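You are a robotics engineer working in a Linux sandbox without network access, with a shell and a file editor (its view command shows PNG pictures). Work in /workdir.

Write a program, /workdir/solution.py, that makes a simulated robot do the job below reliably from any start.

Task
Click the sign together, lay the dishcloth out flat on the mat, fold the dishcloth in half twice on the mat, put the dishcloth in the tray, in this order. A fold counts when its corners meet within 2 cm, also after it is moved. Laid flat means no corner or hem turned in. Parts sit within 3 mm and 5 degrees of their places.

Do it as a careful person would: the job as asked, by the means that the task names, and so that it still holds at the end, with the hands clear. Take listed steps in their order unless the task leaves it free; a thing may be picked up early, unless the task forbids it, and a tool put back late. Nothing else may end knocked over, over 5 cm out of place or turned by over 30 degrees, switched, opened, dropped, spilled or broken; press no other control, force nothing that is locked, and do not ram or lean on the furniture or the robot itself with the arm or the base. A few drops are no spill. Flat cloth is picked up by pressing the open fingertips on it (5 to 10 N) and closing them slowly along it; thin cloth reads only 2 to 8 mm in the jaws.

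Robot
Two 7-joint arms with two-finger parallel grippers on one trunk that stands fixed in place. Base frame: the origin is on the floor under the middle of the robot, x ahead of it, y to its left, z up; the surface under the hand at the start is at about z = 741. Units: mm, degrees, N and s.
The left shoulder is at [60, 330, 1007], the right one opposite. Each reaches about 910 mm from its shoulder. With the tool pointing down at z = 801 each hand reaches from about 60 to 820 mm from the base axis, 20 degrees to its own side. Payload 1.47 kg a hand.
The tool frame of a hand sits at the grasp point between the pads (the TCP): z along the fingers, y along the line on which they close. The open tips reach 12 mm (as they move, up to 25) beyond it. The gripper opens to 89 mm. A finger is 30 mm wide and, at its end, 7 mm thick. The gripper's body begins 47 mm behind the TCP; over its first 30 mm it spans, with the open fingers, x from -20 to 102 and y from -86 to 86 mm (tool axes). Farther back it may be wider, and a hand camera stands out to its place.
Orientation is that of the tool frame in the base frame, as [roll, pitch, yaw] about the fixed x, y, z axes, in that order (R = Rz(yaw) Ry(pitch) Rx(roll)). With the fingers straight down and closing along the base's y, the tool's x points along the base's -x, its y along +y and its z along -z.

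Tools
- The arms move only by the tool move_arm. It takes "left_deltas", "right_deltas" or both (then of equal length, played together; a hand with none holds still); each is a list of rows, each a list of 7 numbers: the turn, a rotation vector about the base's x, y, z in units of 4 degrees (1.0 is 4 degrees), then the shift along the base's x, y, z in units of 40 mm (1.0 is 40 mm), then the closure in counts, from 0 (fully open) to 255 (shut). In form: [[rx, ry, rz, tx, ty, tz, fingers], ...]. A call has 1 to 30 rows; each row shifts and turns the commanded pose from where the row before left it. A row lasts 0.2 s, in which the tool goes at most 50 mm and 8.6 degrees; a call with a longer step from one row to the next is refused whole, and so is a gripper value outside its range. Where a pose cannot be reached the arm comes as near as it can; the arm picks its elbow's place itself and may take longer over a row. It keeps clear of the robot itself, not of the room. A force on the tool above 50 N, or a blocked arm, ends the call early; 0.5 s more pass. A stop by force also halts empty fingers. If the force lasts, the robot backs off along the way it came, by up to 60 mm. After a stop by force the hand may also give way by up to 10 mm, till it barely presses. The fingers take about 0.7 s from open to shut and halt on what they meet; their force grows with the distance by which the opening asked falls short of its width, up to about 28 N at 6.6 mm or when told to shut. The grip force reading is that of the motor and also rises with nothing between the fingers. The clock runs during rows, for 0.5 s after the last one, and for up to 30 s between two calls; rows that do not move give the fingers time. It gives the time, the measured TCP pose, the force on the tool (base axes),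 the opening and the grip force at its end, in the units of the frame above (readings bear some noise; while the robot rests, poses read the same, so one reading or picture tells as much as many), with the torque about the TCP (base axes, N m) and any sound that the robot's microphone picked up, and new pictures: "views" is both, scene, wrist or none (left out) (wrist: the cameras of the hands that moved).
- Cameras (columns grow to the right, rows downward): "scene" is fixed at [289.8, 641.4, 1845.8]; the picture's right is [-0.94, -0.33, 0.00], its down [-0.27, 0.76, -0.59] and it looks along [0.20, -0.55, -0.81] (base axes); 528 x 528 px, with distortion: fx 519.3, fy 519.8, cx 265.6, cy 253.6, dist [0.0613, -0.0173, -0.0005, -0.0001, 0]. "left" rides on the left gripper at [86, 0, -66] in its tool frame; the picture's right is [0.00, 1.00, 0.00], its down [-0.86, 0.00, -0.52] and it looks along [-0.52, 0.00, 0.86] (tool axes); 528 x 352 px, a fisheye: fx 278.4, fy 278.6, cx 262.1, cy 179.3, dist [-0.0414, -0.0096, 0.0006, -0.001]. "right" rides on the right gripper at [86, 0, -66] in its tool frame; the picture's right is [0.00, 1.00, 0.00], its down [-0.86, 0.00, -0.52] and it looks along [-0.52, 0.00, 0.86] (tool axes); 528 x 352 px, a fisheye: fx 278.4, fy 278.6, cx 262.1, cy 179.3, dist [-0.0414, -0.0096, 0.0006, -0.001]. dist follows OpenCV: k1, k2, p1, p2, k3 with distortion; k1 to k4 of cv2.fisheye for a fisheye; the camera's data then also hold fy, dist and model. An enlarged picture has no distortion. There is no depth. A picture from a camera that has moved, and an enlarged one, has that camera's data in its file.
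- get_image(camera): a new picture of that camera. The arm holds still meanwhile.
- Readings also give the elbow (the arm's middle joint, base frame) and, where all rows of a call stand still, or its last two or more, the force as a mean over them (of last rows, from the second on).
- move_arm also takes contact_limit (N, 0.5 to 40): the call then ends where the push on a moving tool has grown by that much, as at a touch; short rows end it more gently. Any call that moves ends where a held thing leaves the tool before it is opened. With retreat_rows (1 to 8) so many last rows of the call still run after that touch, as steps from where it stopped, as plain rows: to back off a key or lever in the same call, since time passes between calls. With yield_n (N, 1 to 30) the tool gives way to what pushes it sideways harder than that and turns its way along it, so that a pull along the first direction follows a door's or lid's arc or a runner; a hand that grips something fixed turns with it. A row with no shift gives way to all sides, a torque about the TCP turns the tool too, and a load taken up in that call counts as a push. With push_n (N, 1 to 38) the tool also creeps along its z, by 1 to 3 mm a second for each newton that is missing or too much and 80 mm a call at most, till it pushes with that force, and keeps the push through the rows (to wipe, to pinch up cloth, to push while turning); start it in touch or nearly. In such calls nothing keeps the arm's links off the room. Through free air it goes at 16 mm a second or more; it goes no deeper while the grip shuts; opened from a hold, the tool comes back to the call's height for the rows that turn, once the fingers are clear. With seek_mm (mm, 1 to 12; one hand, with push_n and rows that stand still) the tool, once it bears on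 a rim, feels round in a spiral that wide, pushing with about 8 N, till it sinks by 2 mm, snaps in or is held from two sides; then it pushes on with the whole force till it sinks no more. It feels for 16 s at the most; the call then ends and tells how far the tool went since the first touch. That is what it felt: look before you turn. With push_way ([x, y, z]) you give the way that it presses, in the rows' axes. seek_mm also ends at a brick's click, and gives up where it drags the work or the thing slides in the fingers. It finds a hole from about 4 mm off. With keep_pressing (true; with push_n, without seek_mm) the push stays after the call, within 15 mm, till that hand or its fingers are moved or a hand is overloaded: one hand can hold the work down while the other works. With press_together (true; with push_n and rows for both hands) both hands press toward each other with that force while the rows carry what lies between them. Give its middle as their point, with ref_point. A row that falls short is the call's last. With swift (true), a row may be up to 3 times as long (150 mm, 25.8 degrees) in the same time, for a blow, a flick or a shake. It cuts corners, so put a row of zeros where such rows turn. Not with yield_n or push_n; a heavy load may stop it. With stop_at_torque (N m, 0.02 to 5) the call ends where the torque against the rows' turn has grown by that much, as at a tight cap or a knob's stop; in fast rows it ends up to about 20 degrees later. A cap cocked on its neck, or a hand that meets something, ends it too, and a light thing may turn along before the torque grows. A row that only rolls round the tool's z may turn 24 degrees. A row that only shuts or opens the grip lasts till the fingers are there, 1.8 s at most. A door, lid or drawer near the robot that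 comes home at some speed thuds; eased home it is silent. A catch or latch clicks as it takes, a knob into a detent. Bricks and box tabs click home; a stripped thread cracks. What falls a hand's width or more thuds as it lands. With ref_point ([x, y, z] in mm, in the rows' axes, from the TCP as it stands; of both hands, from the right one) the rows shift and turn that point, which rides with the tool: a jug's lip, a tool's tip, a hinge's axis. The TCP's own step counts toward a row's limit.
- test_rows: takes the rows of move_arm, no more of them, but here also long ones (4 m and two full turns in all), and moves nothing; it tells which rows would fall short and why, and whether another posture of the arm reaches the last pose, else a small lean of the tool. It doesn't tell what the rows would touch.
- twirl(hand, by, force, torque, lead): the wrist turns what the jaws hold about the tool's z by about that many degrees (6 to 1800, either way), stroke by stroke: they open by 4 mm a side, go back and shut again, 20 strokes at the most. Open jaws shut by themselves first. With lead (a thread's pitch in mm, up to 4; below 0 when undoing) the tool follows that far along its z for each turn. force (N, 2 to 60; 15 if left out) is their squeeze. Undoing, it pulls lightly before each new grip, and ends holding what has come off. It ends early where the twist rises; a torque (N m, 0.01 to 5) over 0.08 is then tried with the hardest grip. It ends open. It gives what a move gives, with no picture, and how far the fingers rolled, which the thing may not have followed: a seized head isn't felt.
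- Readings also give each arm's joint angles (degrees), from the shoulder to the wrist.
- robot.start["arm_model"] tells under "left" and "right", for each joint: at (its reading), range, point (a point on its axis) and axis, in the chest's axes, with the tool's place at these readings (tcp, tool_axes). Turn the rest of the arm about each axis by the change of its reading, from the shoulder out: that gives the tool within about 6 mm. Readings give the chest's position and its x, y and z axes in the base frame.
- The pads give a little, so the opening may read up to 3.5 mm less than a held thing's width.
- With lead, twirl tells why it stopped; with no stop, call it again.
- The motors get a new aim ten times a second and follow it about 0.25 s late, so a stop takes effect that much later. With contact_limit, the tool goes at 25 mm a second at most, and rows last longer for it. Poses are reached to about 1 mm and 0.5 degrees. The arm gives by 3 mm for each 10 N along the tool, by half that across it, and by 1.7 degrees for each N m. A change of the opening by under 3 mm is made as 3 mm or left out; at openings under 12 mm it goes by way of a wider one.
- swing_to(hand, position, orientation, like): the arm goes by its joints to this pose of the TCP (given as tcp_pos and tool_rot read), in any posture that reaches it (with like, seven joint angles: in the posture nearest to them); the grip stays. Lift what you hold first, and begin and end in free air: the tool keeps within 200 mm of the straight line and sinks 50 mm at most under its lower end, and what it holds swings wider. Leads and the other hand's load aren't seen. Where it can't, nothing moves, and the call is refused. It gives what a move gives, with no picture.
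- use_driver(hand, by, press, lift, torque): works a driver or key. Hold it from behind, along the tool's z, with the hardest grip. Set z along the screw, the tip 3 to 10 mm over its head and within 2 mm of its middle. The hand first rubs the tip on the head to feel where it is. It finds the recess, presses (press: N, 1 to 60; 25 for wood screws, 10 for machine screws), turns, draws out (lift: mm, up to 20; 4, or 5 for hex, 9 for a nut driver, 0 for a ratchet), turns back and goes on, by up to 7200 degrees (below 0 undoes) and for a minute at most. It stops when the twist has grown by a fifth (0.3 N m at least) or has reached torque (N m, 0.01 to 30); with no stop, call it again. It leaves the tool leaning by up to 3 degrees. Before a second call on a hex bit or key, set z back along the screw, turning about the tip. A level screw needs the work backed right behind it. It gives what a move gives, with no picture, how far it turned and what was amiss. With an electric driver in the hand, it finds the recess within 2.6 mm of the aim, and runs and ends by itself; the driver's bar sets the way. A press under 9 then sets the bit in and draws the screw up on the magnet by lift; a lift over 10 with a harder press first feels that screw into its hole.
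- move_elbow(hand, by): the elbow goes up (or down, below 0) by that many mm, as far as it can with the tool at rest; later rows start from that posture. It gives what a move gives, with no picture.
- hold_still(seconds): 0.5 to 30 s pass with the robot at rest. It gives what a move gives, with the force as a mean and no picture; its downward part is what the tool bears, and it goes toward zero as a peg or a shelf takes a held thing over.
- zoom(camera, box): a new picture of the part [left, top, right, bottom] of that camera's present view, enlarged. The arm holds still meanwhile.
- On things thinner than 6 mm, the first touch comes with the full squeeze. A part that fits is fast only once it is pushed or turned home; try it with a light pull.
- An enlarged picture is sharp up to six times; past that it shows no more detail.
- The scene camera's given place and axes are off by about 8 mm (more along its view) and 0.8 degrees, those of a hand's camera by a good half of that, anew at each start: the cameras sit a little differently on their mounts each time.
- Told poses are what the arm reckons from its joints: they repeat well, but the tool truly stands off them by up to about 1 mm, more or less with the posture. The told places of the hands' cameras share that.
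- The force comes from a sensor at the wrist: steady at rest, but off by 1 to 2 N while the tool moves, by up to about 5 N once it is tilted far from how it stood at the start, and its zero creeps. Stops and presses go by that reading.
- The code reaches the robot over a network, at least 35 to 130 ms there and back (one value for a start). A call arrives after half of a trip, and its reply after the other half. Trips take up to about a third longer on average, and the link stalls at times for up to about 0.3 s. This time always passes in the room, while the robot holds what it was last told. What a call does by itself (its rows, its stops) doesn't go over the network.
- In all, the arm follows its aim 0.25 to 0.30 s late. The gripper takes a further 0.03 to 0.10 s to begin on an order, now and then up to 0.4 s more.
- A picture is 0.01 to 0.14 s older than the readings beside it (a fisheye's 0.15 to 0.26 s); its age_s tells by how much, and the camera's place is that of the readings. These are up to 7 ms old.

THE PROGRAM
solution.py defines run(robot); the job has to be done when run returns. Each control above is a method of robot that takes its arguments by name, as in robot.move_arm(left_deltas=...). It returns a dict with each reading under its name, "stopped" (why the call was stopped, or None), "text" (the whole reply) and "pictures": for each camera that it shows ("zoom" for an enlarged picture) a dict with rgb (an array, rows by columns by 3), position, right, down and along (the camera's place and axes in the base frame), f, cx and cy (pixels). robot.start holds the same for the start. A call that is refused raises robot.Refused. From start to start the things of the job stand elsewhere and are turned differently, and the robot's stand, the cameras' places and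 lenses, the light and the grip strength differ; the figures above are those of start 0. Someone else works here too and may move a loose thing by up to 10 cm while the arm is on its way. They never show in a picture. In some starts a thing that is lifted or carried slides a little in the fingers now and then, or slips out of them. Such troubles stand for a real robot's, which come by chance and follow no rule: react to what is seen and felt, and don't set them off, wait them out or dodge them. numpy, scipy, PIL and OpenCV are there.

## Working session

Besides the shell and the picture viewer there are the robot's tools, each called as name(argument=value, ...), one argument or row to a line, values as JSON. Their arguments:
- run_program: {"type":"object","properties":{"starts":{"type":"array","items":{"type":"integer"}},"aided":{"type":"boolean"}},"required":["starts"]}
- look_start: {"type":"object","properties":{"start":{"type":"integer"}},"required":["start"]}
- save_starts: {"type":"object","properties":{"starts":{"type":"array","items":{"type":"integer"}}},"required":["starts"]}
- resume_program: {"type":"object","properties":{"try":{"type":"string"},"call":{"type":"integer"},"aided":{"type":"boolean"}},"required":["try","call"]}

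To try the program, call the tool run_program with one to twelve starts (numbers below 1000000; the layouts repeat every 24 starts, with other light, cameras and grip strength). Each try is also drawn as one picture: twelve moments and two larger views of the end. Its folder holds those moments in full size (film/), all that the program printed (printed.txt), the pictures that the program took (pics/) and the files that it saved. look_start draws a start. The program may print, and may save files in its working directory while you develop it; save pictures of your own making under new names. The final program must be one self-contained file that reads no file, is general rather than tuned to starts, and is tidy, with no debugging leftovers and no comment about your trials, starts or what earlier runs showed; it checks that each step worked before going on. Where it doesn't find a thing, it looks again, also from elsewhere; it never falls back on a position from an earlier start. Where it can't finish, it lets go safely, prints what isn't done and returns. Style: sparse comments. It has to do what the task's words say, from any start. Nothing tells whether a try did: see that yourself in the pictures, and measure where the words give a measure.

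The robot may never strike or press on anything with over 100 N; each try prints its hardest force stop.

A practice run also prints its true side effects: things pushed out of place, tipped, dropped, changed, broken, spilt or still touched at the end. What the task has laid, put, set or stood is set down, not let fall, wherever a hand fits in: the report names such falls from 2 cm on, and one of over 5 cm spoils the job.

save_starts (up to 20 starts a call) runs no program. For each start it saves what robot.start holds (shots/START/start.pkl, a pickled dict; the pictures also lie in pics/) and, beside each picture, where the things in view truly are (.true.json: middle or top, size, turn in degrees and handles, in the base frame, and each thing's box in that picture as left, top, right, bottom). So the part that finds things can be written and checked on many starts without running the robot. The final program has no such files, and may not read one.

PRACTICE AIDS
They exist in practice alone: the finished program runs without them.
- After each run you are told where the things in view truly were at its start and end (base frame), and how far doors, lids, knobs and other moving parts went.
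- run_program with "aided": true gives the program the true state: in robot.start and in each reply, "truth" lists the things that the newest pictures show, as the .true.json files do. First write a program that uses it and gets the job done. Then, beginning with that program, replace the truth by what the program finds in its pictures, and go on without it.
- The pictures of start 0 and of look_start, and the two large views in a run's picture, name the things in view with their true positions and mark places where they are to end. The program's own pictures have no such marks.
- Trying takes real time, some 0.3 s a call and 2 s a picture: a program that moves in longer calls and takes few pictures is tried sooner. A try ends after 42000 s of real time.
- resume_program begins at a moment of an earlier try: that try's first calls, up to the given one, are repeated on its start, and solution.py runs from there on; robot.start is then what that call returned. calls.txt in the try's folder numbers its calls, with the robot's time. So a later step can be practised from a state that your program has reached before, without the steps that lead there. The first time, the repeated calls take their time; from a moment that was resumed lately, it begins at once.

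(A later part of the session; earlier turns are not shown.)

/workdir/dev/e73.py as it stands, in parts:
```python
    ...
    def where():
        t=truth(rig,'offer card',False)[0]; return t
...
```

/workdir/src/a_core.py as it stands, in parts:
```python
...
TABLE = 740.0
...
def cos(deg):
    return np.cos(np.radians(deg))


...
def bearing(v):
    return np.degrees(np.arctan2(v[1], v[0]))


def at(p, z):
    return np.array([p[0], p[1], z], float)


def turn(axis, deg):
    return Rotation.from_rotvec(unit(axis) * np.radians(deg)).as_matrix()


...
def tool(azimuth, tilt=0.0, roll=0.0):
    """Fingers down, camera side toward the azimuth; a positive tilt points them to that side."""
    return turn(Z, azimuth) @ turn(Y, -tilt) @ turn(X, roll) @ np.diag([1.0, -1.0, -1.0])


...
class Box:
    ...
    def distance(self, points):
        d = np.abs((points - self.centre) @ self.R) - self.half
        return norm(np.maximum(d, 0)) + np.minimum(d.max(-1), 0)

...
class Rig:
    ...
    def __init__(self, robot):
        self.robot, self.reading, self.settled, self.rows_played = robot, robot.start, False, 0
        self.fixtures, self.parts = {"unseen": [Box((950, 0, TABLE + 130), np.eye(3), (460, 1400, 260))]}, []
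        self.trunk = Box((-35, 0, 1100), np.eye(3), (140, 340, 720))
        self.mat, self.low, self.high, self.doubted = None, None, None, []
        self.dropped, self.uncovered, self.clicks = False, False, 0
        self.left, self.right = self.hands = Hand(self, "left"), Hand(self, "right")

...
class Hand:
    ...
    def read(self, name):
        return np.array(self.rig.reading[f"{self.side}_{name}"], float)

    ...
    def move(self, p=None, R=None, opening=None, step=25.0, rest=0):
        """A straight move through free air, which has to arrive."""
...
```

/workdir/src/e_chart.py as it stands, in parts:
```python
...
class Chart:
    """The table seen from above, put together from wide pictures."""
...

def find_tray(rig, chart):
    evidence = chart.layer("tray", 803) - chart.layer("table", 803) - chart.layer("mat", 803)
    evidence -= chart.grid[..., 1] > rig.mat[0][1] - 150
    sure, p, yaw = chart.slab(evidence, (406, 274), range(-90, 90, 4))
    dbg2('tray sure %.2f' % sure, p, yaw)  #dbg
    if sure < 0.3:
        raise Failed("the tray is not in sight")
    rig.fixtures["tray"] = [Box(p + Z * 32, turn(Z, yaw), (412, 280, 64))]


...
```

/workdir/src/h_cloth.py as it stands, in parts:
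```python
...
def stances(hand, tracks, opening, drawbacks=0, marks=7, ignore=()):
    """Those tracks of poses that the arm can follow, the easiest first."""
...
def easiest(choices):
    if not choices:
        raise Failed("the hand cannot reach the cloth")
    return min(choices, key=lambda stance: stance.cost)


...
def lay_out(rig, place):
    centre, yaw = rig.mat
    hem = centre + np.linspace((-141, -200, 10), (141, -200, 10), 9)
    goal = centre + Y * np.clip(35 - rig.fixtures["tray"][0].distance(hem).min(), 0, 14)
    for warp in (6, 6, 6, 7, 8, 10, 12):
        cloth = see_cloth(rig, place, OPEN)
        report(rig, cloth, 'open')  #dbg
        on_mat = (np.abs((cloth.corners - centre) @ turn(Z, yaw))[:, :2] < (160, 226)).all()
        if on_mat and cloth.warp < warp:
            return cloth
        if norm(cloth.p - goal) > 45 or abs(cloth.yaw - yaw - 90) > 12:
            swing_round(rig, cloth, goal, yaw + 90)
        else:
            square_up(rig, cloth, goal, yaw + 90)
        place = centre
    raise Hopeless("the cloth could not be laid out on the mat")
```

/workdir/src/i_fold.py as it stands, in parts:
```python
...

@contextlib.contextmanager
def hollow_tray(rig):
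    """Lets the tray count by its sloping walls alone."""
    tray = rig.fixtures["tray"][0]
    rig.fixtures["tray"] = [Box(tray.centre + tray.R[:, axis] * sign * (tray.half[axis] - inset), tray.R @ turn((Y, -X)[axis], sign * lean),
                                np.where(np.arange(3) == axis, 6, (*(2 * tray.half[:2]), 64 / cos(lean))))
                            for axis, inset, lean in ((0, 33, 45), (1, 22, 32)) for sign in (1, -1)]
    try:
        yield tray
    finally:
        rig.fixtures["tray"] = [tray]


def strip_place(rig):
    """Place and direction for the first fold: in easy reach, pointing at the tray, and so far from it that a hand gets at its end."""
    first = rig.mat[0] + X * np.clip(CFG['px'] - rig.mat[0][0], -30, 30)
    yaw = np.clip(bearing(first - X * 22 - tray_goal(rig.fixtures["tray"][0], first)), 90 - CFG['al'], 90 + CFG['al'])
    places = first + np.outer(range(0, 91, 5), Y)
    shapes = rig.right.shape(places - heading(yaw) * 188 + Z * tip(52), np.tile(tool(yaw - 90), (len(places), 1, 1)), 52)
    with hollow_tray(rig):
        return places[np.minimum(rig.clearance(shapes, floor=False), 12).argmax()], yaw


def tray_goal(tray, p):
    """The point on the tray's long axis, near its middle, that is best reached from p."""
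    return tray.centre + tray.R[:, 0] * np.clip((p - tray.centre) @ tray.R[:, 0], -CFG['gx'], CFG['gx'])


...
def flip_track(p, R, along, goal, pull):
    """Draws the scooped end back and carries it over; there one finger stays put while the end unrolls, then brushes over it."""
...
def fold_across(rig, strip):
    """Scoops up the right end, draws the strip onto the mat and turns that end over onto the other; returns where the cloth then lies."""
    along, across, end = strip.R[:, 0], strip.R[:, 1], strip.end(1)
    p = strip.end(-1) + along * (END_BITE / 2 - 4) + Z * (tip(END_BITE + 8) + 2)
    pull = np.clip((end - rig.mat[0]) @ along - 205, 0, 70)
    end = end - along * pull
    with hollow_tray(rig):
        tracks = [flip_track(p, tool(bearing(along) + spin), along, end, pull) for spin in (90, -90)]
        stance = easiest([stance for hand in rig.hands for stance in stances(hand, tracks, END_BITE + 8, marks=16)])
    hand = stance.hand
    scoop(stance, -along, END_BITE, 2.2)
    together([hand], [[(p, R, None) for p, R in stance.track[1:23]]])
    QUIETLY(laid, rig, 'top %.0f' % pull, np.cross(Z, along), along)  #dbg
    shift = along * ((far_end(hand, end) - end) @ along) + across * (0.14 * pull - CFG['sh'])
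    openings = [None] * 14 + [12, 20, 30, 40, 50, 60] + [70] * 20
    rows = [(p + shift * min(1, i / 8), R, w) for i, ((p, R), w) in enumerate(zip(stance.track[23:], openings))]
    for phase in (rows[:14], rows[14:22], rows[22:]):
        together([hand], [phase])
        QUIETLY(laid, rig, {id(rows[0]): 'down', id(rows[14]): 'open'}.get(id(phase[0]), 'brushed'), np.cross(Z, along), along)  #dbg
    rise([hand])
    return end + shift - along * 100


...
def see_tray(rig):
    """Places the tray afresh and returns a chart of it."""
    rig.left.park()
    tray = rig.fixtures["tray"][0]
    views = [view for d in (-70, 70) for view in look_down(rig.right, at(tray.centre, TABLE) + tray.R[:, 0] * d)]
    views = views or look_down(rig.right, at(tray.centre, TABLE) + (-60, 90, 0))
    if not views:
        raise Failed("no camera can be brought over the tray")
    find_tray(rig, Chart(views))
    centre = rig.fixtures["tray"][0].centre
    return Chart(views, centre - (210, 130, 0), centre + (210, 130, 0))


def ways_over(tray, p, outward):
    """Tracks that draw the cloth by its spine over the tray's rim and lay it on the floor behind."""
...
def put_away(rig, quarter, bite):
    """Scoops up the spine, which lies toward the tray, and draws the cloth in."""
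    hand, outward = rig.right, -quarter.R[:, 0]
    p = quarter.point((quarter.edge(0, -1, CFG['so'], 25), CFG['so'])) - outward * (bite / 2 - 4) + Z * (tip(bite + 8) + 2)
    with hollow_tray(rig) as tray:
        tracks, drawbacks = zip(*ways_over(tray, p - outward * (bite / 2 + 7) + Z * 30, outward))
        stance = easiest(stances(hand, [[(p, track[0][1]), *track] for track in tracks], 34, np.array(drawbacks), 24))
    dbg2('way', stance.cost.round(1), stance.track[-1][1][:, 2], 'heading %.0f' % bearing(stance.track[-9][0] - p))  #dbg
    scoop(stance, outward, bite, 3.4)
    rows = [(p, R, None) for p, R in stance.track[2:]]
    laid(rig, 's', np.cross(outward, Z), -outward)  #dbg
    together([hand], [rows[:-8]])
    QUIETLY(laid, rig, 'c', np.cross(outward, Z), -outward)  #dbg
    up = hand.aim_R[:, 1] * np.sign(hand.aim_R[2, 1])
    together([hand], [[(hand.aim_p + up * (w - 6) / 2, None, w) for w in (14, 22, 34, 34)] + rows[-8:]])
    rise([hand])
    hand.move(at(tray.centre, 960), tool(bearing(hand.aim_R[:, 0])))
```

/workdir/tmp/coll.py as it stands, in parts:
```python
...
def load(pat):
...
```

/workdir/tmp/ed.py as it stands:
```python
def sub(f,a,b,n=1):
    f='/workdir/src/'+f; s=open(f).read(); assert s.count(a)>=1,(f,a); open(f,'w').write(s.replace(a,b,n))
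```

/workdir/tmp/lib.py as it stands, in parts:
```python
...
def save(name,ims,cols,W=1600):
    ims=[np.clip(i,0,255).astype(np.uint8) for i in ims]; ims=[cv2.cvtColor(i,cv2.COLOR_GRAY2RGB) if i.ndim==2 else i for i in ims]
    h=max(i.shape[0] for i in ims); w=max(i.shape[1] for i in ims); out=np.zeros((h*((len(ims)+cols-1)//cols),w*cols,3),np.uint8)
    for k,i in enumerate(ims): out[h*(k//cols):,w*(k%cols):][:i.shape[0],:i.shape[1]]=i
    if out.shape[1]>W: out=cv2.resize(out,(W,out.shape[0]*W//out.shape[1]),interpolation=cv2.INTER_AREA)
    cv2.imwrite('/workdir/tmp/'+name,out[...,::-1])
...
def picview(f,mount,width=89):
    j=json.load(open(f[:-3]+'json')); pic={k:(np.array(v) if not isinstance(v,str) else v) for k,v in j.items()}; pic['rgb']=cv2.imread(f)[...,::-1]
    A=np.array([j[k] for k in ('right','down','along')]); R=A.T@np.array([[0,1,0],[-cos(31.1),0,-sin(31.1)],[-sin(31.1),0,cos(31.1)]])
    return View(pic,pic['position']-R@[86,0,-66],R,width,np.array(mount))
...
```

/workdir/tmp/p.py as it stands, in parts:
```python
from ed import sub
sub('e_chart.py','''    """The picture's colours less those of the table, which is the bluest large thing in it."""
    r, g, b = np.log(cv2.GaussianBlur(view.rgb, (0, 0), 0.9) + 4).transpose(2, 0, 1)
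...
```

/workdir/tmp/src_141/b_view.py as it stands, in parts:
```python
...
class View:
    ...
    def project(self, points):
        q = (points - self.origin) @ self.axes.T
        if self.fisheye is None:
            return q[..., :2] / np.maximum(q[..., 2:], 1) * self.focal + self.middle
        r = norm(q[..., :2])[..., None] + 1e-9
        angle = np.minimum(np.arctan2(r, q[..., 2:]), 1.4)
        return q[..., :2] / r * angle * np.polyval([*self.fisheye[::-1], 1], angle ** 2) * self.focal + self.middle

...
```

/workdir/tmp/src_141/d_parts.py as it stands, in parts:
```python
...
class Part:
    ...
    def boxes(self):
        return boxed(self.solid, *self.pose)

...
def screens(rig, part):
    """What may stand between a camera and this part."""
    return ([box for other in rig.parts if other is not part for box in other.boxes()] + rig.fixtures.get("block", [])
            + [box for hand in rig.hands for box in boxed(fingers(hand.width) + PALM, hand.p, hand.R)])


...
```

```bash
cd /workdir && cat src/dbg.py; cat dev/e70.py; cat dev/e71.py; cat tmp/t_stuck.py; cat tmp/lib.py; cat tmp/ed.py
```

```text
# ======== development only
import pickle, time
np.set_printoptions(precision=2, suppress=True, linewidth=200)
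LOG = []; CAP=1300; VERBOSE=False
_call = Rig.call
def _logged(self, control, **a):
    if len(LOG)>CAP: raise Hopeless("call cap")
    r = _call(self, control, **a); LOG.append(r); return r
Rig.call = _logged
def show(h, tag=''):
    r = h.rig.reading; s = h.side
    extra = ' / '.join(l for l in r['text'].split('\n') if l and not l.startswith(('left_', 'right_', 'chest', 'time', 'left joints', 'right joints')))
    print(tag, '#%d' % len(LOG), 't', r['time'], s[0], r[s + '_tcp_pos'], r[s + '_tool_rot'], 'F', r[s + '_ft_force'], 'T', r[s + '_wrist_torque'], 'w', r[s + '_gripper_width'], 'q', np.round(r[s + '_joint angles']).astype(int).tolist(), extra)
def truth(rig, name, say=True):
    for r in LOG[::-1] + [rig.robot.start]:
        t = [t for t in r.get('truth') or [] if t['name'] == name]
        if t:
            if say: print('  T', name, [(k.get('centre', k.get('top')), k.get('yaw'), k.get('tilt'), k.get('foot_top_z')) for k in t])
            return t
def dzoom(h, P, size):
    p, R = h.p, h.R
    Q = np.array([[0, 1, 0], [-.8567, 0, -.5158], [-.5158, 0, .8567]]) @ (R.T @ (P - p) - [86, 0, -66])
    r = np.hypot(Q[0], Q[1]) + 1e-9; th = np.arctan2(r, Q[2]); d = th * (1 - .0414 * th ** 2)
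    u = 278 * d * Q[:2] / r + [264, 176]; hw = min(174, size / 2 / norm(Q) * 278); u = np.clip(u, hw, [528 - hw, 352 - hw])
    return h.rig.call('zoom', camera=h.side, box=[int(u[0] - hw), int(u[1] - hw), int(u[0] + hw), int(u[1] + hw)])['pictures']['zoom']
def dlook(P, yaw, elev, dist):
    R = tool(yaw, 90 - elev + 31)
    return np.array(P) - R @ [-.5158, 0, .8567] * dist - R @ [86, 0, -66], R
def nextcfg():
    import fcntl; lock=open('/workdir/dev/lock','w'); fcntl.flock(lock,fcntl.LOCK_EX)
    L = open('/workdir/dev/cfgs.txt').read().strip().split('\n'); open('/workdir/dev/cfgs.txt', 'w').write('\n'.join(L[1:]) + '\n'); print('CFG', L[0]); return eval('dict(%s)' % L[0])
def true_part(t):
    cls={'sign foot':Foot,'sign post':Post,'card frame':Frame,'offer card':Card,'header clip':Clip}[t['name']]
    R=turn(Z,t['yaw'])
    if cls is Post and t['tilt']>45: R=R@turn(Y,90)
    if cls is Card: R=R@turn(X,-t['tilt'])
    q=cls(np.zeros(3),R); q.place(np.array(t['centre'],float)-R[:,2]*q.height/2,R)
    if cls in (Foot,Frame) and q.p[2]<745: q.place(at(q.p,TABLE),R)
    return q
def true_scene(rig,T):
    M=np.array(T['mat'][0]['top']); F=at(M+[225,100,0],740)
    rig.parts=[Foot(F,turn(Z,-90))]+[true_part(t) for n in ('sign post','card frame','offer card','header clip') for t in T[n]]
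    c=T['offer card'][0]; rig.fixtures['block']=[Box(at(np.array(c['centre'])-heading(c['yaw']+90)*1.5,TABLE+10),turn(Z,c['yaw']),(76,28,20))]
    t=T['show tray'][0]; rig.fixtures['tray']=[Box(at(t['top'],771),turn(Z,t['yaw']),(275,407,63))]
    t=T['leaflet'][0] if 'leaflet' in T else dict(centre=F+[185,30,0],yaw=-90)
    c=np.array(t['centre'],float); R=turn(Z,t['yaw'])
    rig.fixtures['leaflet']=[Box(at(c,873)+R@[0,s*46,0],R@turn(X,s*19),(420,10,282)) for s in (1,-1)]
    return M
_measure=measure; SHOTS=[]; KEEP=False; MUTE=None
def measure(rig,part,views,*a,**k):
    p0,R0=part.centre,part.R; before=part.pose; s=_measure(rig,part,views,*a,**k)
    if KEEP: pickle.dump(dict(name=part.name,before=before,after=part.pose,held=bool(part.holder),a=a,k=k,screens=[(b.centre,b.R,b.half*2) for b in screens(rig,part)],views=[({**v.picture,'rgb':cv2.imencode('.png',v.picture['rgb'])[1]},v.p,v.R,v.width,v.mount) for v in views]),open('m%03d.pkl'%len(SHOTS),'wb'))
    if MUTE is not None: MUTE.append(s)
    else: (dbg if s<.62 or norm(part.centre-p0)>3.5 else dbg2)('  meas m%d'%len(SHOTS),part.name,'sup %.2f'%s,part.centre.round(1),'d',(part.centre-p0).round(1),turn_between(R0,part.R).round(1))
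    for v in views:
        im=(255*(v.rgb/255)**.7).astype(np.uint8); pts=np.vstack([outline(v,placed(m.look()[0],*m.pose),screens(rig,m),2)[0] for m in rig.parts if m.stands_on(part)])
        for u in v.project(pts): cv2.circle(im,tuple((u*8).round().astype(int).tolist()),11,(0,255,0),-1,shift=3)
        cv2.putText(im,'%d %s %.2f'%(len(LOG),part.name,s),(5,30),0,1,(255,0,255),2); cv2.imwrite('m%03d.jpg'%len(SHOTS),im[...,::-1]); SHOTS.append(0)
    return s
def all_truth(rig):
    T={}
    for r in [rig.robot.start]+LOG:
        for t in r.get('truth') or []: T.setdefault(t['name'],{})[tuple(np.round(np.array(t.get('centre',t.get('top')))/30)) if 'post' in t['name'] else 0]=t
    return {k:list(v.values()) for k,v in T.items()}

def dbg2(*a): print('#%d'%len(LOG),*a,file=open('log.txt','a'))
def dbg(*a): dbg2(*a); QUIET or print('#%d'%len(LOG),*a)
QUIET=True
def _failed(self,*a):
    import traceback; dbg2('FAILED',*a,'<',' '.join(f.name for f in traceback.extract_stack()[-2:-7:-1])); Exception.__init__(self,*a)
Failed.__init__=_failed
_rec=recognise
def recognise(rig,part,eye):
    global MUTE
    MUTE=[]; ok=_rec(rig,part,eye); (dbg2 if ok else dbg)(' rec m%d'%len(SHOTS),part.name,ok,np.round(MUTE,2),part.centre.round()); MUTE=None
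    return ok
def corners_true(rig,fresh=False):
    if fresh: rig.call('get_image',camera='scene')
    t=truth(rig,'dishcloth',False)
    return np.array(t[0]['own_corners'])[ORDER or [0,1,2,3]] if t else np.zeros((4,3))
def spread(C): return max(norm(a-c) for a in C for c in C)
def fmt(a): return str(np.round(a).astype(int).tolist()).replace(' ','')
ORDER=[]
def report(rig,cloth,tag):
    C=corners_true(rig,True); M=rig.mat[0]; head='%s m%.2f a%.2f yaw %.0f'%(tag,cloth.match,cloth.area/cloth.size.prod(),cloth.yaw)
    if not C.any(): return dbg(head)
    dbg2(tag,fmt(C-M))
    if tag in ('open','cover'):
        C0=np.array(truth(rig,'dishcloth',False)[0]['own_corners']); ORDER[:]=[int(((C0-C0.mean(0))@d).argmax()) for d in ((-1,-1,0),(-1,1,0),(1,1,0),(1,-1,0))]
        err=max(min(norm(c[:2]-k[:2]) for k in cloth.corners) for c in C)
        return dbg(head,'at',fmt((cloth.p-M)[:2]),'warp %.0f err %.0f'%(cloth.warp,err))
    v=cloth.R[:,0]*np.sign(cloth.R[1,0]); u=np.cross(v,Z)*CFG['way']
    if tag=='strip': return dbg(head,'B-T left,right',fmt((C[0]-C[1])@np.array([u,v]).T),fmt((C[3]-C[2])@np.array([u,v]).T))
    dbg(head,fmt((C[[0,2,3]]-C[1])@np.array([u,v,Z]).T),'SPREAD %.0f'%spread(C))
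def hung(rig,tag,u):
    C=corners_true(rig,True); w=[float(h.width) for h in rig.hands if h.opening==0]
    if not C.any(): return dbg(tag,w)
    if spread(C)>200: return dbg(tag,fmt((C[0]-C[1])@np.array([u,-Z]).T),fmt((C[3]-C[2])@np.array([u,-Z]).T),w)
    u=u*np.sign((truth(rig,'dishcloth',False)[0]['centre']-C.mean(0))@u); dbg(tag,fmt((C[[0,2,3]]-C[1])@np.array([u,-Z]).T),'S%.0f'%spread(C),w)
def recall(robot):
    p=[t for t in robot.start['truth'] if t['name']=='dishcloth'][0]['centre']
    for n in range(24):
        for f in __import__('glob').glob('/workdir/shots/%d/pics/*.true.json'%n):
            j=__import__('json').load(open(f)); j=j if isinstance(j,list) else next(v for v in j.values() if isinstance(v,list))
            if any(t['name']=='dishcloth' and norm(np.subtract(t['centre'],p))<2.5 for t in j):
                rig=restore(robot,sorted(__import__('glob').glob('/workdir/states/%d.pkl'%(72+n)))[0]); fake_sign(rig); rig.layout=72+n; return rig
def keep(rig,name='state.pkl'):
    pickle.dump(dict(mat=rig.mat,low=rig.low,high=rig.high,fixtures={k:[(b.centre,b.R,b.half*2) for b in v] for k,v in rig.fixtures.items()},parts=[(q.name,q.pose) for q in rig.parts],mounts=[h.eye.mount for h in rig.hands]),open(name,'wb'))
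def restore(robot,path):
    st=pickle.load(open(path,'rb')); rig=Rig(robot); rig.mat,rig.low,rig.high=st['mat'],st['low'],st['high']
    rig.fixtures={k:[Box(*b) for b in v] for k,v in st['fixtures'].items()}
    rig.parts=[{'foot':Foot,'post':Post,'frame':Frame,'card':Card,'clip':Clip}[n](*pose) for n,pose in st['parts']]
    for h,m in zip(rig.hands,st['mounts']): h.eye.mount,h.eye.calibrated=m,True
    return rig
def fake_sign(rig):
    f=rig.all(Foot)[0]; rig.fixtures['sign']=[Box(f.p+Z*85,f.R,(96,22,170))]
CFG=dict(film=0,bite=25,sh=3.5,zb=7,d1=17,pull=0,way=-1,H=85,dx=62,gx=65,px=530,al=12,v=12,so=10)
def peek(rig,tag,zoom=None):
    C=corners_true(rig,True); dbg(tag,fmt(C-rig.mat[0]),'spread %.0f'%spread(C) if spread(C)<100 else '')
    return C
def shot(rig,tag):
    if not CFG['pics']: return
    peek(rig,tag); pic=LOG[-1]['pictures']['scene']; v=View(pic,Z,np.eye(3),0); u=v.project(at(rig.mat[0],800)); u=np.clip(u,110,418)
    rig.call('zoom',camera='scene',box=[int(k) for k in (*(u-110),*(u+110))])
def trace(rig,tag,way,second):
    if second or not CFG['trace']: return
    C=corners_true(rig,True); a,b=rig.left.p,rig.right.p; u=unit(at(a-b,0)); d=(C-(a+b)/2)@u
    dbg2(tag,'hem %.1f'%d.mean(),fmt(d)); CFG.setdefault('hems',[]).append(round(d.mean(),1))
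def scene_box(rig,P,hw):
    pic=[r for r in LOG if 'scene' in (r.get('pictures') or {})][-1]['pictures']['scene']; u=np.clip(View(pic,Z,np.eye(3),0).project(P),hw,528-hw)
    return [int(k) for k in (*(u-hw),*(u+hw))]
def laid(rig,tag,u,v):
    C=corners_true(rig,True)
    if not C.any(): return dbg(tag)
    dbg(tag,fmt((C[[0,2,3]]-C[1])@np.array([u,v,Z]).T),'y%.0f'%(C[1]-rig.mat[0])[1])
def QUIETLY(f,*a):
    global QUIET
    q,QUIET=QUIET,True; f(*a); QUIET=q
def sign_report(rig):
    T=rig.call('get_image',camera='scene').get('truth') or []
    f=[t for t in T if t['name']=='sign foot']
    if f: dbg('SIGN',*[t['name'].split()[-1]+fmt(np.subtract(t['centre'],at(f[0]['centre'],0))) for t in T if t['name'] in ('sign post','card frame','offer card','header clip')])

_click=click_in; DROPPED=set()
def click_in(hand,foot,host,seat):
    part=hand.held; rig=hand.rig
    if part.name in ('post','frame','clip') and part.name not in DROPPED:
        DROPPED.add(part.name); rng=np.random.default_rng(int(abs(foot.p[0]*1000+len(DROPPED))))
        p,R=tool_for(hand,compose(host.pose,seat)); hand.other.park()
        off=np.array([rng.uniform(10,55),rng.choice((-1,1))*rng.uniform(20,90),50]) if part.name=='post' else np.array([rng.uniform(-80,20),rng.choice((-1,1))*rng.uniform(70,140),40])
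        R=turn(Z,rng.uniform(-25,25))@turn(Y,-12)@R
        with contextlib.suppress(Failed): hand.go(p+Z*60,R); hand.move(p+off+Z*10)
        hand.grip(60); hand.play([(None,None,None)]*4); hand.move(hand.aim_p+Z*30); hand.grip(0)
        rig.call('get_image',camera='scene'); dbg('TESTDROP',part.name,[(t['centre'],t['yaw'],t['tilt']) for t in truth(rig,{'post':'sign post','frame':'card frame','clip':'header clip'}[part.name],False)],fmt(foot.p))
        still_held(hand)
    _click(hand,foot,host,seat)
def card_test(rig):
    card=rig.all(Card)[0]; spot=free_spot(rig)
    hand,grip,pose,final=plan(rig,card,(spot+Z*60,turn(Z,90)),spot); pick(hand,card,grip)
    p,R=tool_for(hand,pose); hand.go(p,R); hand.move(p-Z*35,turn(Y,-30)@R); hand.grip(60); hand.play([(None,None,None)]*5); hand.move(hand.aim_p+Z*60); hand.held=None; rig.parts.remove(card)
    for push,tilt,roll in ((3,0,0),(8,0,0),(15,0,0),(25,0,0),(8,20,0),(8,0,1),(15,0,-1)):
        hand.park(); rig.call('get_image',camera='scene'); t=truth(rig,'offer card',False)[0]; print('card',t['centre'],t['yaw'],t['tilt'])
        c=at(t['centre'],MAT); ways=[]
        for spin in (0,180):
            R=tool(t['yaw']+spin,tilt,roll); ways.append((hand.chain.postures(c-R[:,2]*tip(76),R)[1][0],R))
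        R=min(ways,key=lambda w:w[0])[1]; p=c-R[:,2]*tip(76)+Z*15*sin(tilt)
        hand.grip(76); hand.go(p+Z*50,R); hand.move(p+Z*4,step=10,rest=2)
        if roll==0 and tilt==0: bear_on([hand],push)
        else: hand.play([(None,None,None)]*8,push_n=push,push_way=DOWN)
        hand.play([(None,None,w) for w in (72,68,64,60,56,52,48,48,48,48)],push_n=push,push_way=DOWN); w0=hand.width
        hand.eye.zoom(c,140)
        hand.play(hand.line(hand.aim_p+Z*25,step=4)+[(None,None,None)]*3); hand.eye.zoom(c,140); t=truth(rig,'offer card',False)[0]
        print('push',push,tilt,roll,'w',w0,hand.width,t['centre'],t['tilt'])
        hand.play(hand.line(hand.aim_p-Z*18,step=4)); hand.grip(85); hand.move(hand.aim_p+Z*60)
def run(robot):
    rig=Rig(robot); survey(rig)
    try:
        if abs(rig.mat[0][0]-490)<10 and abs(rig.mat[0][1]+100)<10 and rig.all(Card)[0].p[1]<165: return card_test(rig)
        build_sign(rig); print('SIGN OK',len(LOG))
    except (Failed,Hopeless) as why: print('STOPPED',why,len(LOG))
    withdraw(rig)
exec(open('/workdir/tmp/lib.py').read())
dbg2=lambda *a:0
def scene(n,run):
    rig=Rig(Fake(n%24)); d='/workdir/runs/%s_start%d/pics/'%(run,n)
    views=[picview(f,np.zeros(6)) for s in ('left','right') for f in sorted(glob.glob(d+'*_%s.png'%s))[1:4]]
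    chart=Chart(views); find_furniture(rig,chart)
    try: find_tray(rig,chart)
    except Failed as e: print(e); rig.fixtures['tray']=[]
    return rig
def lying(p,yaw): R=turn(Z,yaw)@turn(Y,90); return Post(at(p,749)-R[:,2]*35.5,R)
if __name__=='__main__':
  for n,post,others in ((92,lying((790,-133),11),[Frame(at((681,-186),740),turn(Z,-6))]),(93,lying((733,-127),-174),[Frame(at((787,-276),740),turn(Z,92))])):
    rig=scene(n,'128'); foot=Foot(at((665,50),740),turn(Z,-90)); rig.parts=[foot,post]+others
    print(n,[(b.centre.round(),bearing(b.R[:,1]).round()) for b in rig.fixtures['leaflet']], 'gap',rig.clearance(np.c_[post.pieces()[0],np.zeros(48)],[post],False))
    grips=post.grips(); hand=rig.right; out=[]
    for g in grips:
        p,R=compose(post.pose,g.take); balls=hand.shape(p+np.outer((0,.4,1),Z*HOVER),np.tile(R,(3,1,1)),opening_for(g.width)); above=balls[0,:,2]-balls[0,:,3]-TABLE
        out.append((rig.clearance(balls,[post],False).min().round(1),above.min().round(1),hand.chain.postures(p,R)[1][0].round(1),g.width,fmt(R[:,2]*100),fmt(R[:,0]*100)))
    for o in sorted(out,reverse=True)[:8]: print('  ',*o)
    c=effort(hand,grips,[post.pose])[:,0]; print(np.sort(c)[:8])
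import glob,pickle
exec(''.join(open(f).read() for f in sorted(glob.glob('/workdir/src/[a-z]_*.py')))+open('/workdir/src/dbg.py').read())
class Fake:
    def __init__(s,n): s.start=pickle.load(open(f'/workdir/shots/{n}/start.pkl','rb'))
def survey(n):
    d=glob.glob(f'/workdir/runs/04[45]_start{n+24}/out.pkl')[0]; o=pickle.load(open(d,'rb'))
    T={}
    for t in o.pop('truth'): T.setdefault(t['name'],[]).append(t)
    return {k:View(*v) for k,v in o.items()},T
def save(name,ims,cols,W=1600):
    ims=[np.clip(i,0,255).astype(np.uint8) for i in ims]; ims=[cv2.cvtColor(i,cv2.COLOR_GRAY2RGB) if i.ndim==2 else i for i in ims]
    h=max(i.shape[0] for i in ims); w=max(i.shape[1] for i in ims); out=np.zeros((h*((len(ims)+cols-1)//cols),w*cols,3),np.uint8)
    for k,i in enumerate(ims): out[h*(k//cols):,w*(k%cols):][:i.shape[0],:i.shape[1]]=i
    if out.shape[1]>W: out=cv2.resize(out,(W,out.shape[0]*W//out.shape[1]),interpolation=cv2.INTER_AREA)
    cv2.imwrite('/workdir/tmp/'+name,out[...,::-1])
def closeups(n):
    o=pickle.load(open(f'/workdir/runs/046_start{n}/out.pkl','rb')); return {k:View(*v) for k,v in o.items()}
def overlay(v,pieces,hidden=None,g=.6,sp=1.5):
    im=(255*(v.rgb/255)**g).astype(np.uint8).copy()
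    pts,nr=outline(v,pieces,hidden or [],sp)
    for u in v.project(pts): cv2.circle(im,tuple((u*8).round().astype(int).tolist()),9,(255,255,0),-1,shift=3)
    return im
def dark(v): return -np.log(cv2.GaussianBlur(v.rgb[...,2],(0,0),.8)+12)
import json
def picview(f,mount,width=89):
    j=json.load(open(f[:-3]+'json')); pic={k:(np.array(v) if not isinstance(v,str) else v) for k,v in j.items()}; pic['rgb']=cv2.imread(f)[...,::-1]
    A=np.array([j[k] for k in ('right','down','along')]); R=A.T@np.array([[0,1,0],[-cos(31.1),0,-sin(31.1)],[-sin(31.1),0,cos(31.1)]])
    return View(pic,pic['position']-R@[86,0,-66],R,width,np.array(mount))
def unpack(t):
    pic=dict(t[0]); pic['rgb']=cv2.imdecode(pic['rgb'],1); return View(pic,*t[1:])
KINDS={'foot':Foot,'post':Post,'frame':Frame,'card':Card,'clip':Clip}
def dataset(pat='runs/06[01]_start*/data.pkl'):
    for f in sorted(glob.glob(pat)):
        o=pickle.load(open(f,'rb')); rig=Rig(Fake(0)); st=o['state']; rig.mat,rig.low,rig.high=st['mat'],st['low'],st['high']
        rig.fixtures={k:[Box(*b) for b in v] for k,v in st['fixtures'].items()}
        rig.parts=[KINDS[n](*pose) for n,pose in st['parts'] if n!='post']+[true_part(t) for t in o['truth'].get('sign post',[])]
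        yield int(f.split('start')[1].split('/')[0]),rig,o
def sub(f,a,b,n=1):
    f='/workdir/src/'+f; s=open(f).read(); assert s.count(a)>=1,(f,a); open(f,'w').write(s.replace(a,b,n))
```

```bash
cd /workdir && ls runs/144_start132 runs/144_start143 | head -40; cat runs/144_start132/printed.txt; ls runs/144_start132/pics | tail -12; python - <<'E'
import json,glob
for n in (132,143):
    fs=sorted(glob.glob(f'/workdir/runs/144_start{n}/pics/*.true.json'))
    print(n,len(fs))
    seen={}
    for f in fs:
        j=json.load(open(f)); j=j if isinstance(j,list) else next(v for v in j.values() if isinstance(v,list))
        for t in j:
            k=(t['name'],tuple(int(v//8) for v in t.get('centre',t.get('top'))))
            if k not in seen and t['name'] in('sign post','show tray','sign foot','offer card','leaflet','card frame','header clip'):
                seen[k]=1; print(f.split('/')[-1],t['name'],t.get('centre',t.get('top')),t.get('yaw'),t.get('tilt'))
E
```

```text
runs/144_start132:
calls.txt
film
film.png
pics
printed.txt
solution.py

runs/144_start143:
calls.txt
film
film.png
pics
printed.txt
solution.py
Trying again: the post has been moved.
Stopped: the post was not found.
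Not done: clicking the sign together; laying the cloth out; folding the cloth; putting the cloth in the tray.
410_zoom.json
410_zoom.png
413_right.json
413_right.png
416_right.json
416_right.png
419_right.json
419_right.png
422_right.json
422_right.png
423_zoom.json
423_zoom.png
132 0
143 0
```

```bash
cd /workdir && rm -f tmp/a.png && cat > tmp/t132.py <<'E'
exec(open('/workdir/tmp/lib.py').read())
d='/workdir/runs/144_start132/pics/'
ims=[]
for k in (253,260,328,392):
    v=picview(d+'%d_right.png'%k,np.zeros(6)); u=v.project(np.array([607,-341,749.])).astype(int); u=np.clip(u,50,v.size-50)
    im=v.rgb[u[1]-50:u[1]+50,u[0]-50:u[0]+50]; ims.append(cv2.resize(im,None,fx=4,fy=4,interpolation=cv2.INTER_CUBIC)); print(k,v.origin.round())
save('a.png',ims,4)
E
python tmp/t132.py; ls runs/144_start132/pics | grep png | tr '\n' ' '
```

```text
253 [ 641.  -61. 1130.]
260 [ 442. -130. 1130.]
328 [ 381.  -69. 1130.]
392 [ 381. -191. 1130.]
000_left.png 000_right.png 000_scene.png 006_left.png 009_left.png 013_left.png 020_right.png 024_right.png 028_right.png 033_left.png 034_zoom.png 038_zoom.png 041_zoom.png 048_zoom.png 051_zoom.png 058_zoom.png 064_zoom.png 067_zoom.png 074_zoom.png 077_zoom.png 081_zoom.png 084_zoom.png 088_zoom.png 094_zoom.png 097_zoom.png 103_left.png 104_zoom.png 108_left.png 109_zoom.png 113_left.png 114_zoom.png 119_right.png 120_zoom.png 124_right.png 125_zoom.png 131_right.png 134_right.png 135_zoom.png 139_right.png 140_zoom.png 143_right.png 144_zoom.png 149_zoom.png 164_zoom.png 165_zoom.png 166_zoom.png 167_zoom.png 190_zoom.png 197_zoom.png 203_right.png 204_zoom.png 207_right.png 208_zoom.png 212_right.png 213_zoom.png 218_left.png 225_right.png 240_left.png 243_left.png 247_left.png 253_right.png 256_right.png 260_right.png 263_right.png 264_zoom.png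 267_right.png 270_right.png 274_right.png 277_right.png 280_right.png 281_zoom.png 284_right.png 285_zoom.png 289_right.png 290_zoom.png 293_right.png 294_zoom.png 297_right.png 300_right.png 304_right.png 310_left.png 313_left.png 316_left.png 322_right.png 325_right.png 328_right.png 332_left.png 336_left.png 339_left.png 342_left.png 345_left.png 348_left.png 352_left.png 355_left.png 358_left.png 363_right.png 367_right.png 368_zoom.png 371_right.png 375_left.png 378_left.png 381_left.png 386_right.png 389_right.png 392_right.png 395_right.png 398_right.png 401_right.png 402_zoom.png 406_right.png 409_right.png 410_zoom.png 413_right.png 416_right.png 419_right.png 422_right.png 423_zoom.png 
```

View /workdir/tmp/a.png

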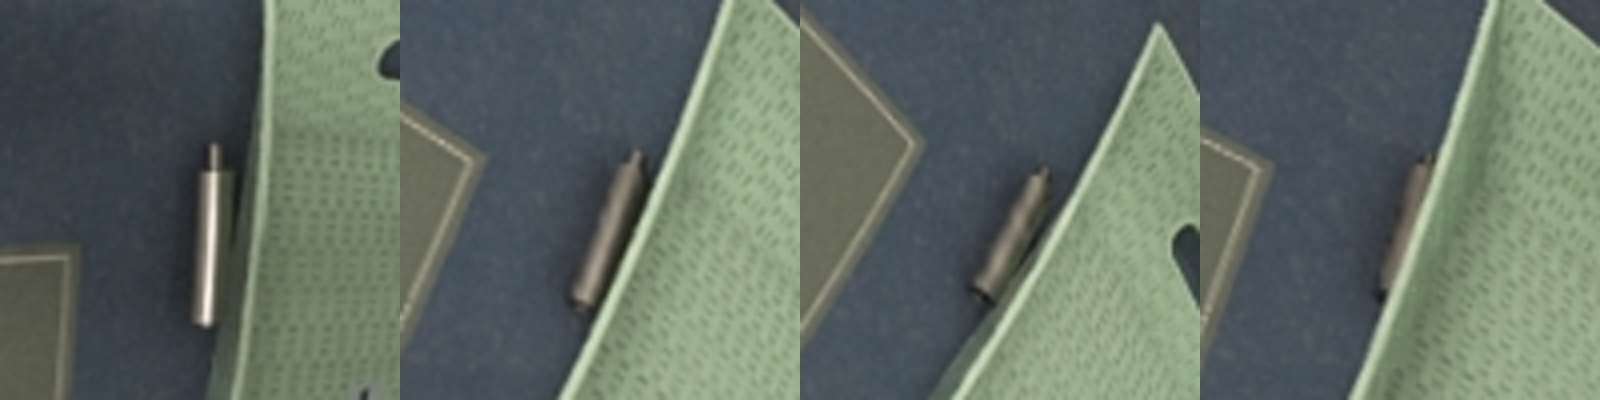

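```bash
cd /workdir && cp -r src tmp/src_144 && cd tmp && cat > e1.py <<'E'
from ed import sub
# tray as walls
sub('e_chart.py','''    rig.fixtures["tray"] = [Box(p + Z * 32, turn(Z, yaw), (412, 280, 64))]
''','''    rig.tray = Box(p + Z * 32, turn(Z, yaw), (412, 280, 64))
    rig.fixtures["tray"] = shell(rig.tray)
''')
sub('e_chart.py','''def find_tray(rig, chart):''','''def shell(tray):
    """The tray's floor and its sloping walls."""
    walls = [Box(tray.centre + tray.R[:, axis] * sign * (tray.half[axis] - inset), tray.R @ turn((Y, -X)[axis], sign * lean),
                 np.where(np.arange(3) == axis, 6, (*(2 * tray.half[:2]), 64 / cos(lean))))
             for axis, inset, lean in ((0, 33, 45), (1, 22, 32)) for sign in (1, -1)]
    return [Box(at(tray.centre, TABLE - 10), tray.R, (280, 192, 20)), *walls]


def find_tray(rig, chart):''')
sub('a_core.py','self.mat, self.low, self.high, self.doubted = None, None, None, []','self.mat, self.tray, self.low, self.high, self.doubted = None, None, None, None, []')
sub('h_cloth.py','rig.fixtures["tray"][0].distance(hem)','rig.tray.distance(hem)')
s=open('/workdir/src/i_fold.py').read()
a=s.index('@contextlib.contextmanager'); b=s.index('def strip_place')
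s=s[:a]+s[b:]
s=s.replace('tray_goal(rig.fixtures["tray"][0], first)','tray_goal(rig.tray, first)')
s=s.replace('''    with hollow_tray(rig):
        return places[''','''    return places[''')
s=s.replace('''    with hollow_tray(rig):
        tracks = [flip_track(p, tool(bearing(along) + spin), along, end, pull) for spin in (90, -90)]
        stance = easiest(''','''    tracks = [flip_track(p, tool(bearing(along) + spin), along, end, pull) for spin in (90, -90)]
    stance = easiest(''')
s=s.replace('tray = rig.fixtures["tray"][0]\n    views','tray = rig.tray\n    views')
s=s.replace('''    centre = rig.fixtures["tray"][0].centre
    return Chart(views, centre - (210, 130, 0), centre + (210, 130, 0))''','''    return Chart(views, rig.tray.centre - (210, 130, 0), rig.tray.centre + (210, 130, 0))''')
s=s.replace('''    with hollow_tray(rig) as tray:
        tracks, drawbacks = zip(*ways_over(tray, p''','''    tracks, drawbacks = zip(*ways_over(rig.tray, p''')
s=s.replace('''        stance = easiest(stances(hand, [[(p, track[0][1])''','''    stance = easiest(stances(hand, [[(p, track[0][1])''')
s=s.replace('hand.move(at(tray.centre, 960)','hand.move(at(rig.tray.centre, 960)')
open('/workdir/src/i_fold.py','w').write(s)
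sub('d_parts.py','''    return ([box for other in rig.parts if other is not part for box in other.boxes()] + rig.fixtures.get("block", [])
''','''    return ([box for other in rig.parts if other is not part for box in other.boxes()]
            + rig.fixtures.get("block", []) + rig.fixtures["tray"][1:]
''')
sub('dbg.py','''    rig.parts=[{'foot':Foot''','''    if len(rig.fixtures['tray'])==1: rig.tray=rig.fixtures['tray'][0]; rig.fixtures['tray']=shell(rig.tray)
    else: rig.tray=Box(*st['tray'])
    rig.parts=[{'foot':Foot''')
sub('dbg.py','pickle.dump(dict(mat=rig.mat,','pickle.dump(dict(tray=(rig.tray.centre,rig.tray.R,rig.tray.half*2),mat=rig.mat,')
sub('dbg.py',"rig.fixtures['tray']=[Box(at(t['top'],771),turn(Z,t['yaw']),(275,407,63))]","rig.tray=Box(at(t['top'],772),turn(Z,t['yaw']+90),(412,280,64)); rig.fixtures['tray']=shell(rig.tray)")
E
python e1.py && grep -n "tray" ../src/[a-j]*.py | grep -v '"""' | cut -c1-170
```

```text
../src/a_core.py:217:        self.mat, self.tray, self.low, self.high, self.doubted = None, None, None, None, []
../src/d_parts.py:198:            + rig.fixtures.get("block", []) + rig.fixtures["tray"][1:]
../src/dbg.py:45:    t=T['show tray'][0]; rig.tray=Box(at(t['top'],772),turn(Z,t['yaw']+90),(412,280,64)); rig.fixtures['tray']=shell(rig.tray)
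../src/dbg.py:109:    pickle.dump(dict(tray=(rig.tray.centre,rig.tray.R,rig.tray.half*2),mat=rig.mat,low=rig.low,high=rig.high,fixtures={k:[(b.centre,b.R,b.half*2) for b 
../src/dbg.py:113:    if len(rig.fixtures['tray'])==1: rig.tray=rig.fixtures['tray'][0]; rig.fixtures['tray']=shell(rig.tray)
../src/dbg.py:114:    else: rig.tray=Box(*st['tray'])
../src/e_chart.py:9:    "tray": ((-0.14, 0.15), (-0.45, -0.15), (0.42, 2)),
../src/e_chart.py:26:    Burnt-out white is taken for cloth next to red stripes, and for the tray or paper elsewhere.
../src/e_chart.py:174:def shell(tray):
../src/e_chart.py:176:    walls = [Box(tray.centre + tray.R[:, axis] * sign * (tray.half[axis] - inset), tray.R @ turn((Y, -X)[axis], sign * lean),
../src/e_chart.py:177:                 np.where(np.arange(3) == axis, 6, (*(2 * tray.half[:2]), 64 / cos(lean))))
../src/e_chart.py:179:    return [Box(at(tray.centre, TABLE - 10), tray.R, (280, 192, 20)), *walls]
../src/e_chart.py:182:def find_tray(rig, chart):
../src/e_chart.py:183:    evidence = chart.layer("tray", 803) - chart.layer("table", 803) - chart.layer("mat", 803)
../src/e_chart.py:186:    dbg2('tray sure %.2f' % sure, p, yaw)  #dbg
../src/e_chart.py:188:        raise Failed("the tray is not in sight")
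../src/e_chart.py:189:    rig.tray = Box(p + Z * 32, turn(Z, yaw), (412, 280, 64))
../src/e_chart.py:190:    rig.fixtures["tray"] = shell(rig.tray)
../src/e_chart.py:301:            find_tray(rig, chart)
../src/e_chart.py:315:    find_tray(rig, chart)
../src/h_cloth.py:13:        fabric, ground = chart.layer("cloth", MAT + 1), sum(chart.layer(shade, MAT + 1) for shade in ("mat", "table", "tray"))
../src/h_cloth.py:226:    goal = centre + Y * np.clip(35 - rig.tray.distance(hem).min(), 0, 14)
../src/i_fold.py:16:    yaw = np.clip(bearing(first - X * 22 - tray_goal(rig.tray, first)), 90 - CFG['al'], 90 + CFG['al'])
../src/i_fold.py:22:def tray_goal(tray, p):
../src/i_fold.py:24:    return tray.centre + tray.R[:, 0] * np.clip((p - tray.centre) @ tray.R[:, 0], -CFG['gx'], CFG['gx'])
../src/i_fold.py:160:def see_tray(rig):
../src/i_fold.py:163:    tray = rig.tray
../src/i_fold.py:164:    views = [view for d in (-70, 70) for view in look_down(rig.right, at(tray.centre, TABLE) + tray.R[:, 0] * d)]
../src/i_fold.py:165:    views = views or look_down(rig.right, at(tray.centre, TABLE) + (-60, 90, 0))
../src/i_fold.py:167:        raise Failed("no camera can be brought over the tray")
../src/i_fold.py:168:    find_tray(rig, Chart(views))
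../src/i_fold.py:169:    return Chart(views, rig.tray.centre - (210, 130, 0), rig.tray.centre + (210, 130, 0))
../src/i_fold.py:172:def ways_over(tray, p, outward):
../src/i_fold.py:174:    across = tray.R[:, 1]
../src/i_fold.py:175:    goal = tray_goal(tray, p)
../src/i_fold.py:195:    tracks, drawbacks = zip(*ways_over(rig.tray, p - outward * (bite / 2 + 7) + Z * 30, outward))
../src/i_fold.py:206:    hand.move(at(rig.tray.centre, 960), tool(bearing(hand.aim_R[:, 0])))
../src/j_main.py:20:        see_tray(rig)
../src/j_main.py:35:def into_tray(rig, attempt, place):
../src/j_main.py:36:    see_tray(rig)
../src/j_main.py:45:def check_tray(rig, attempt):
../src/j_main.py:46:    laid = Cloth(see_tray(rig), QUARTER)
../src/j_main.py:47:    report(rig, laid, 'tray'); rig.right.eye.zoom(laid.p, 300)  #dbg
../src/j_main.py:49:        raise Hopeless("the cloth does not lie folded in the tray")
../src/j_main.py:72:    persist(rig, into_tray, place)
../src/j_main.py:73:    persist(rig, check_tray)
../src/j_main.py:74:    rig.left_to_do.pop("putting the cloth in the tray")
../src/j_main.py:79:    rig.left_to_do = dict.fromkeys(("clicking the sign together", "laying the cloth out", "folding the cloth", "putting the cloth in the tray"))
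```

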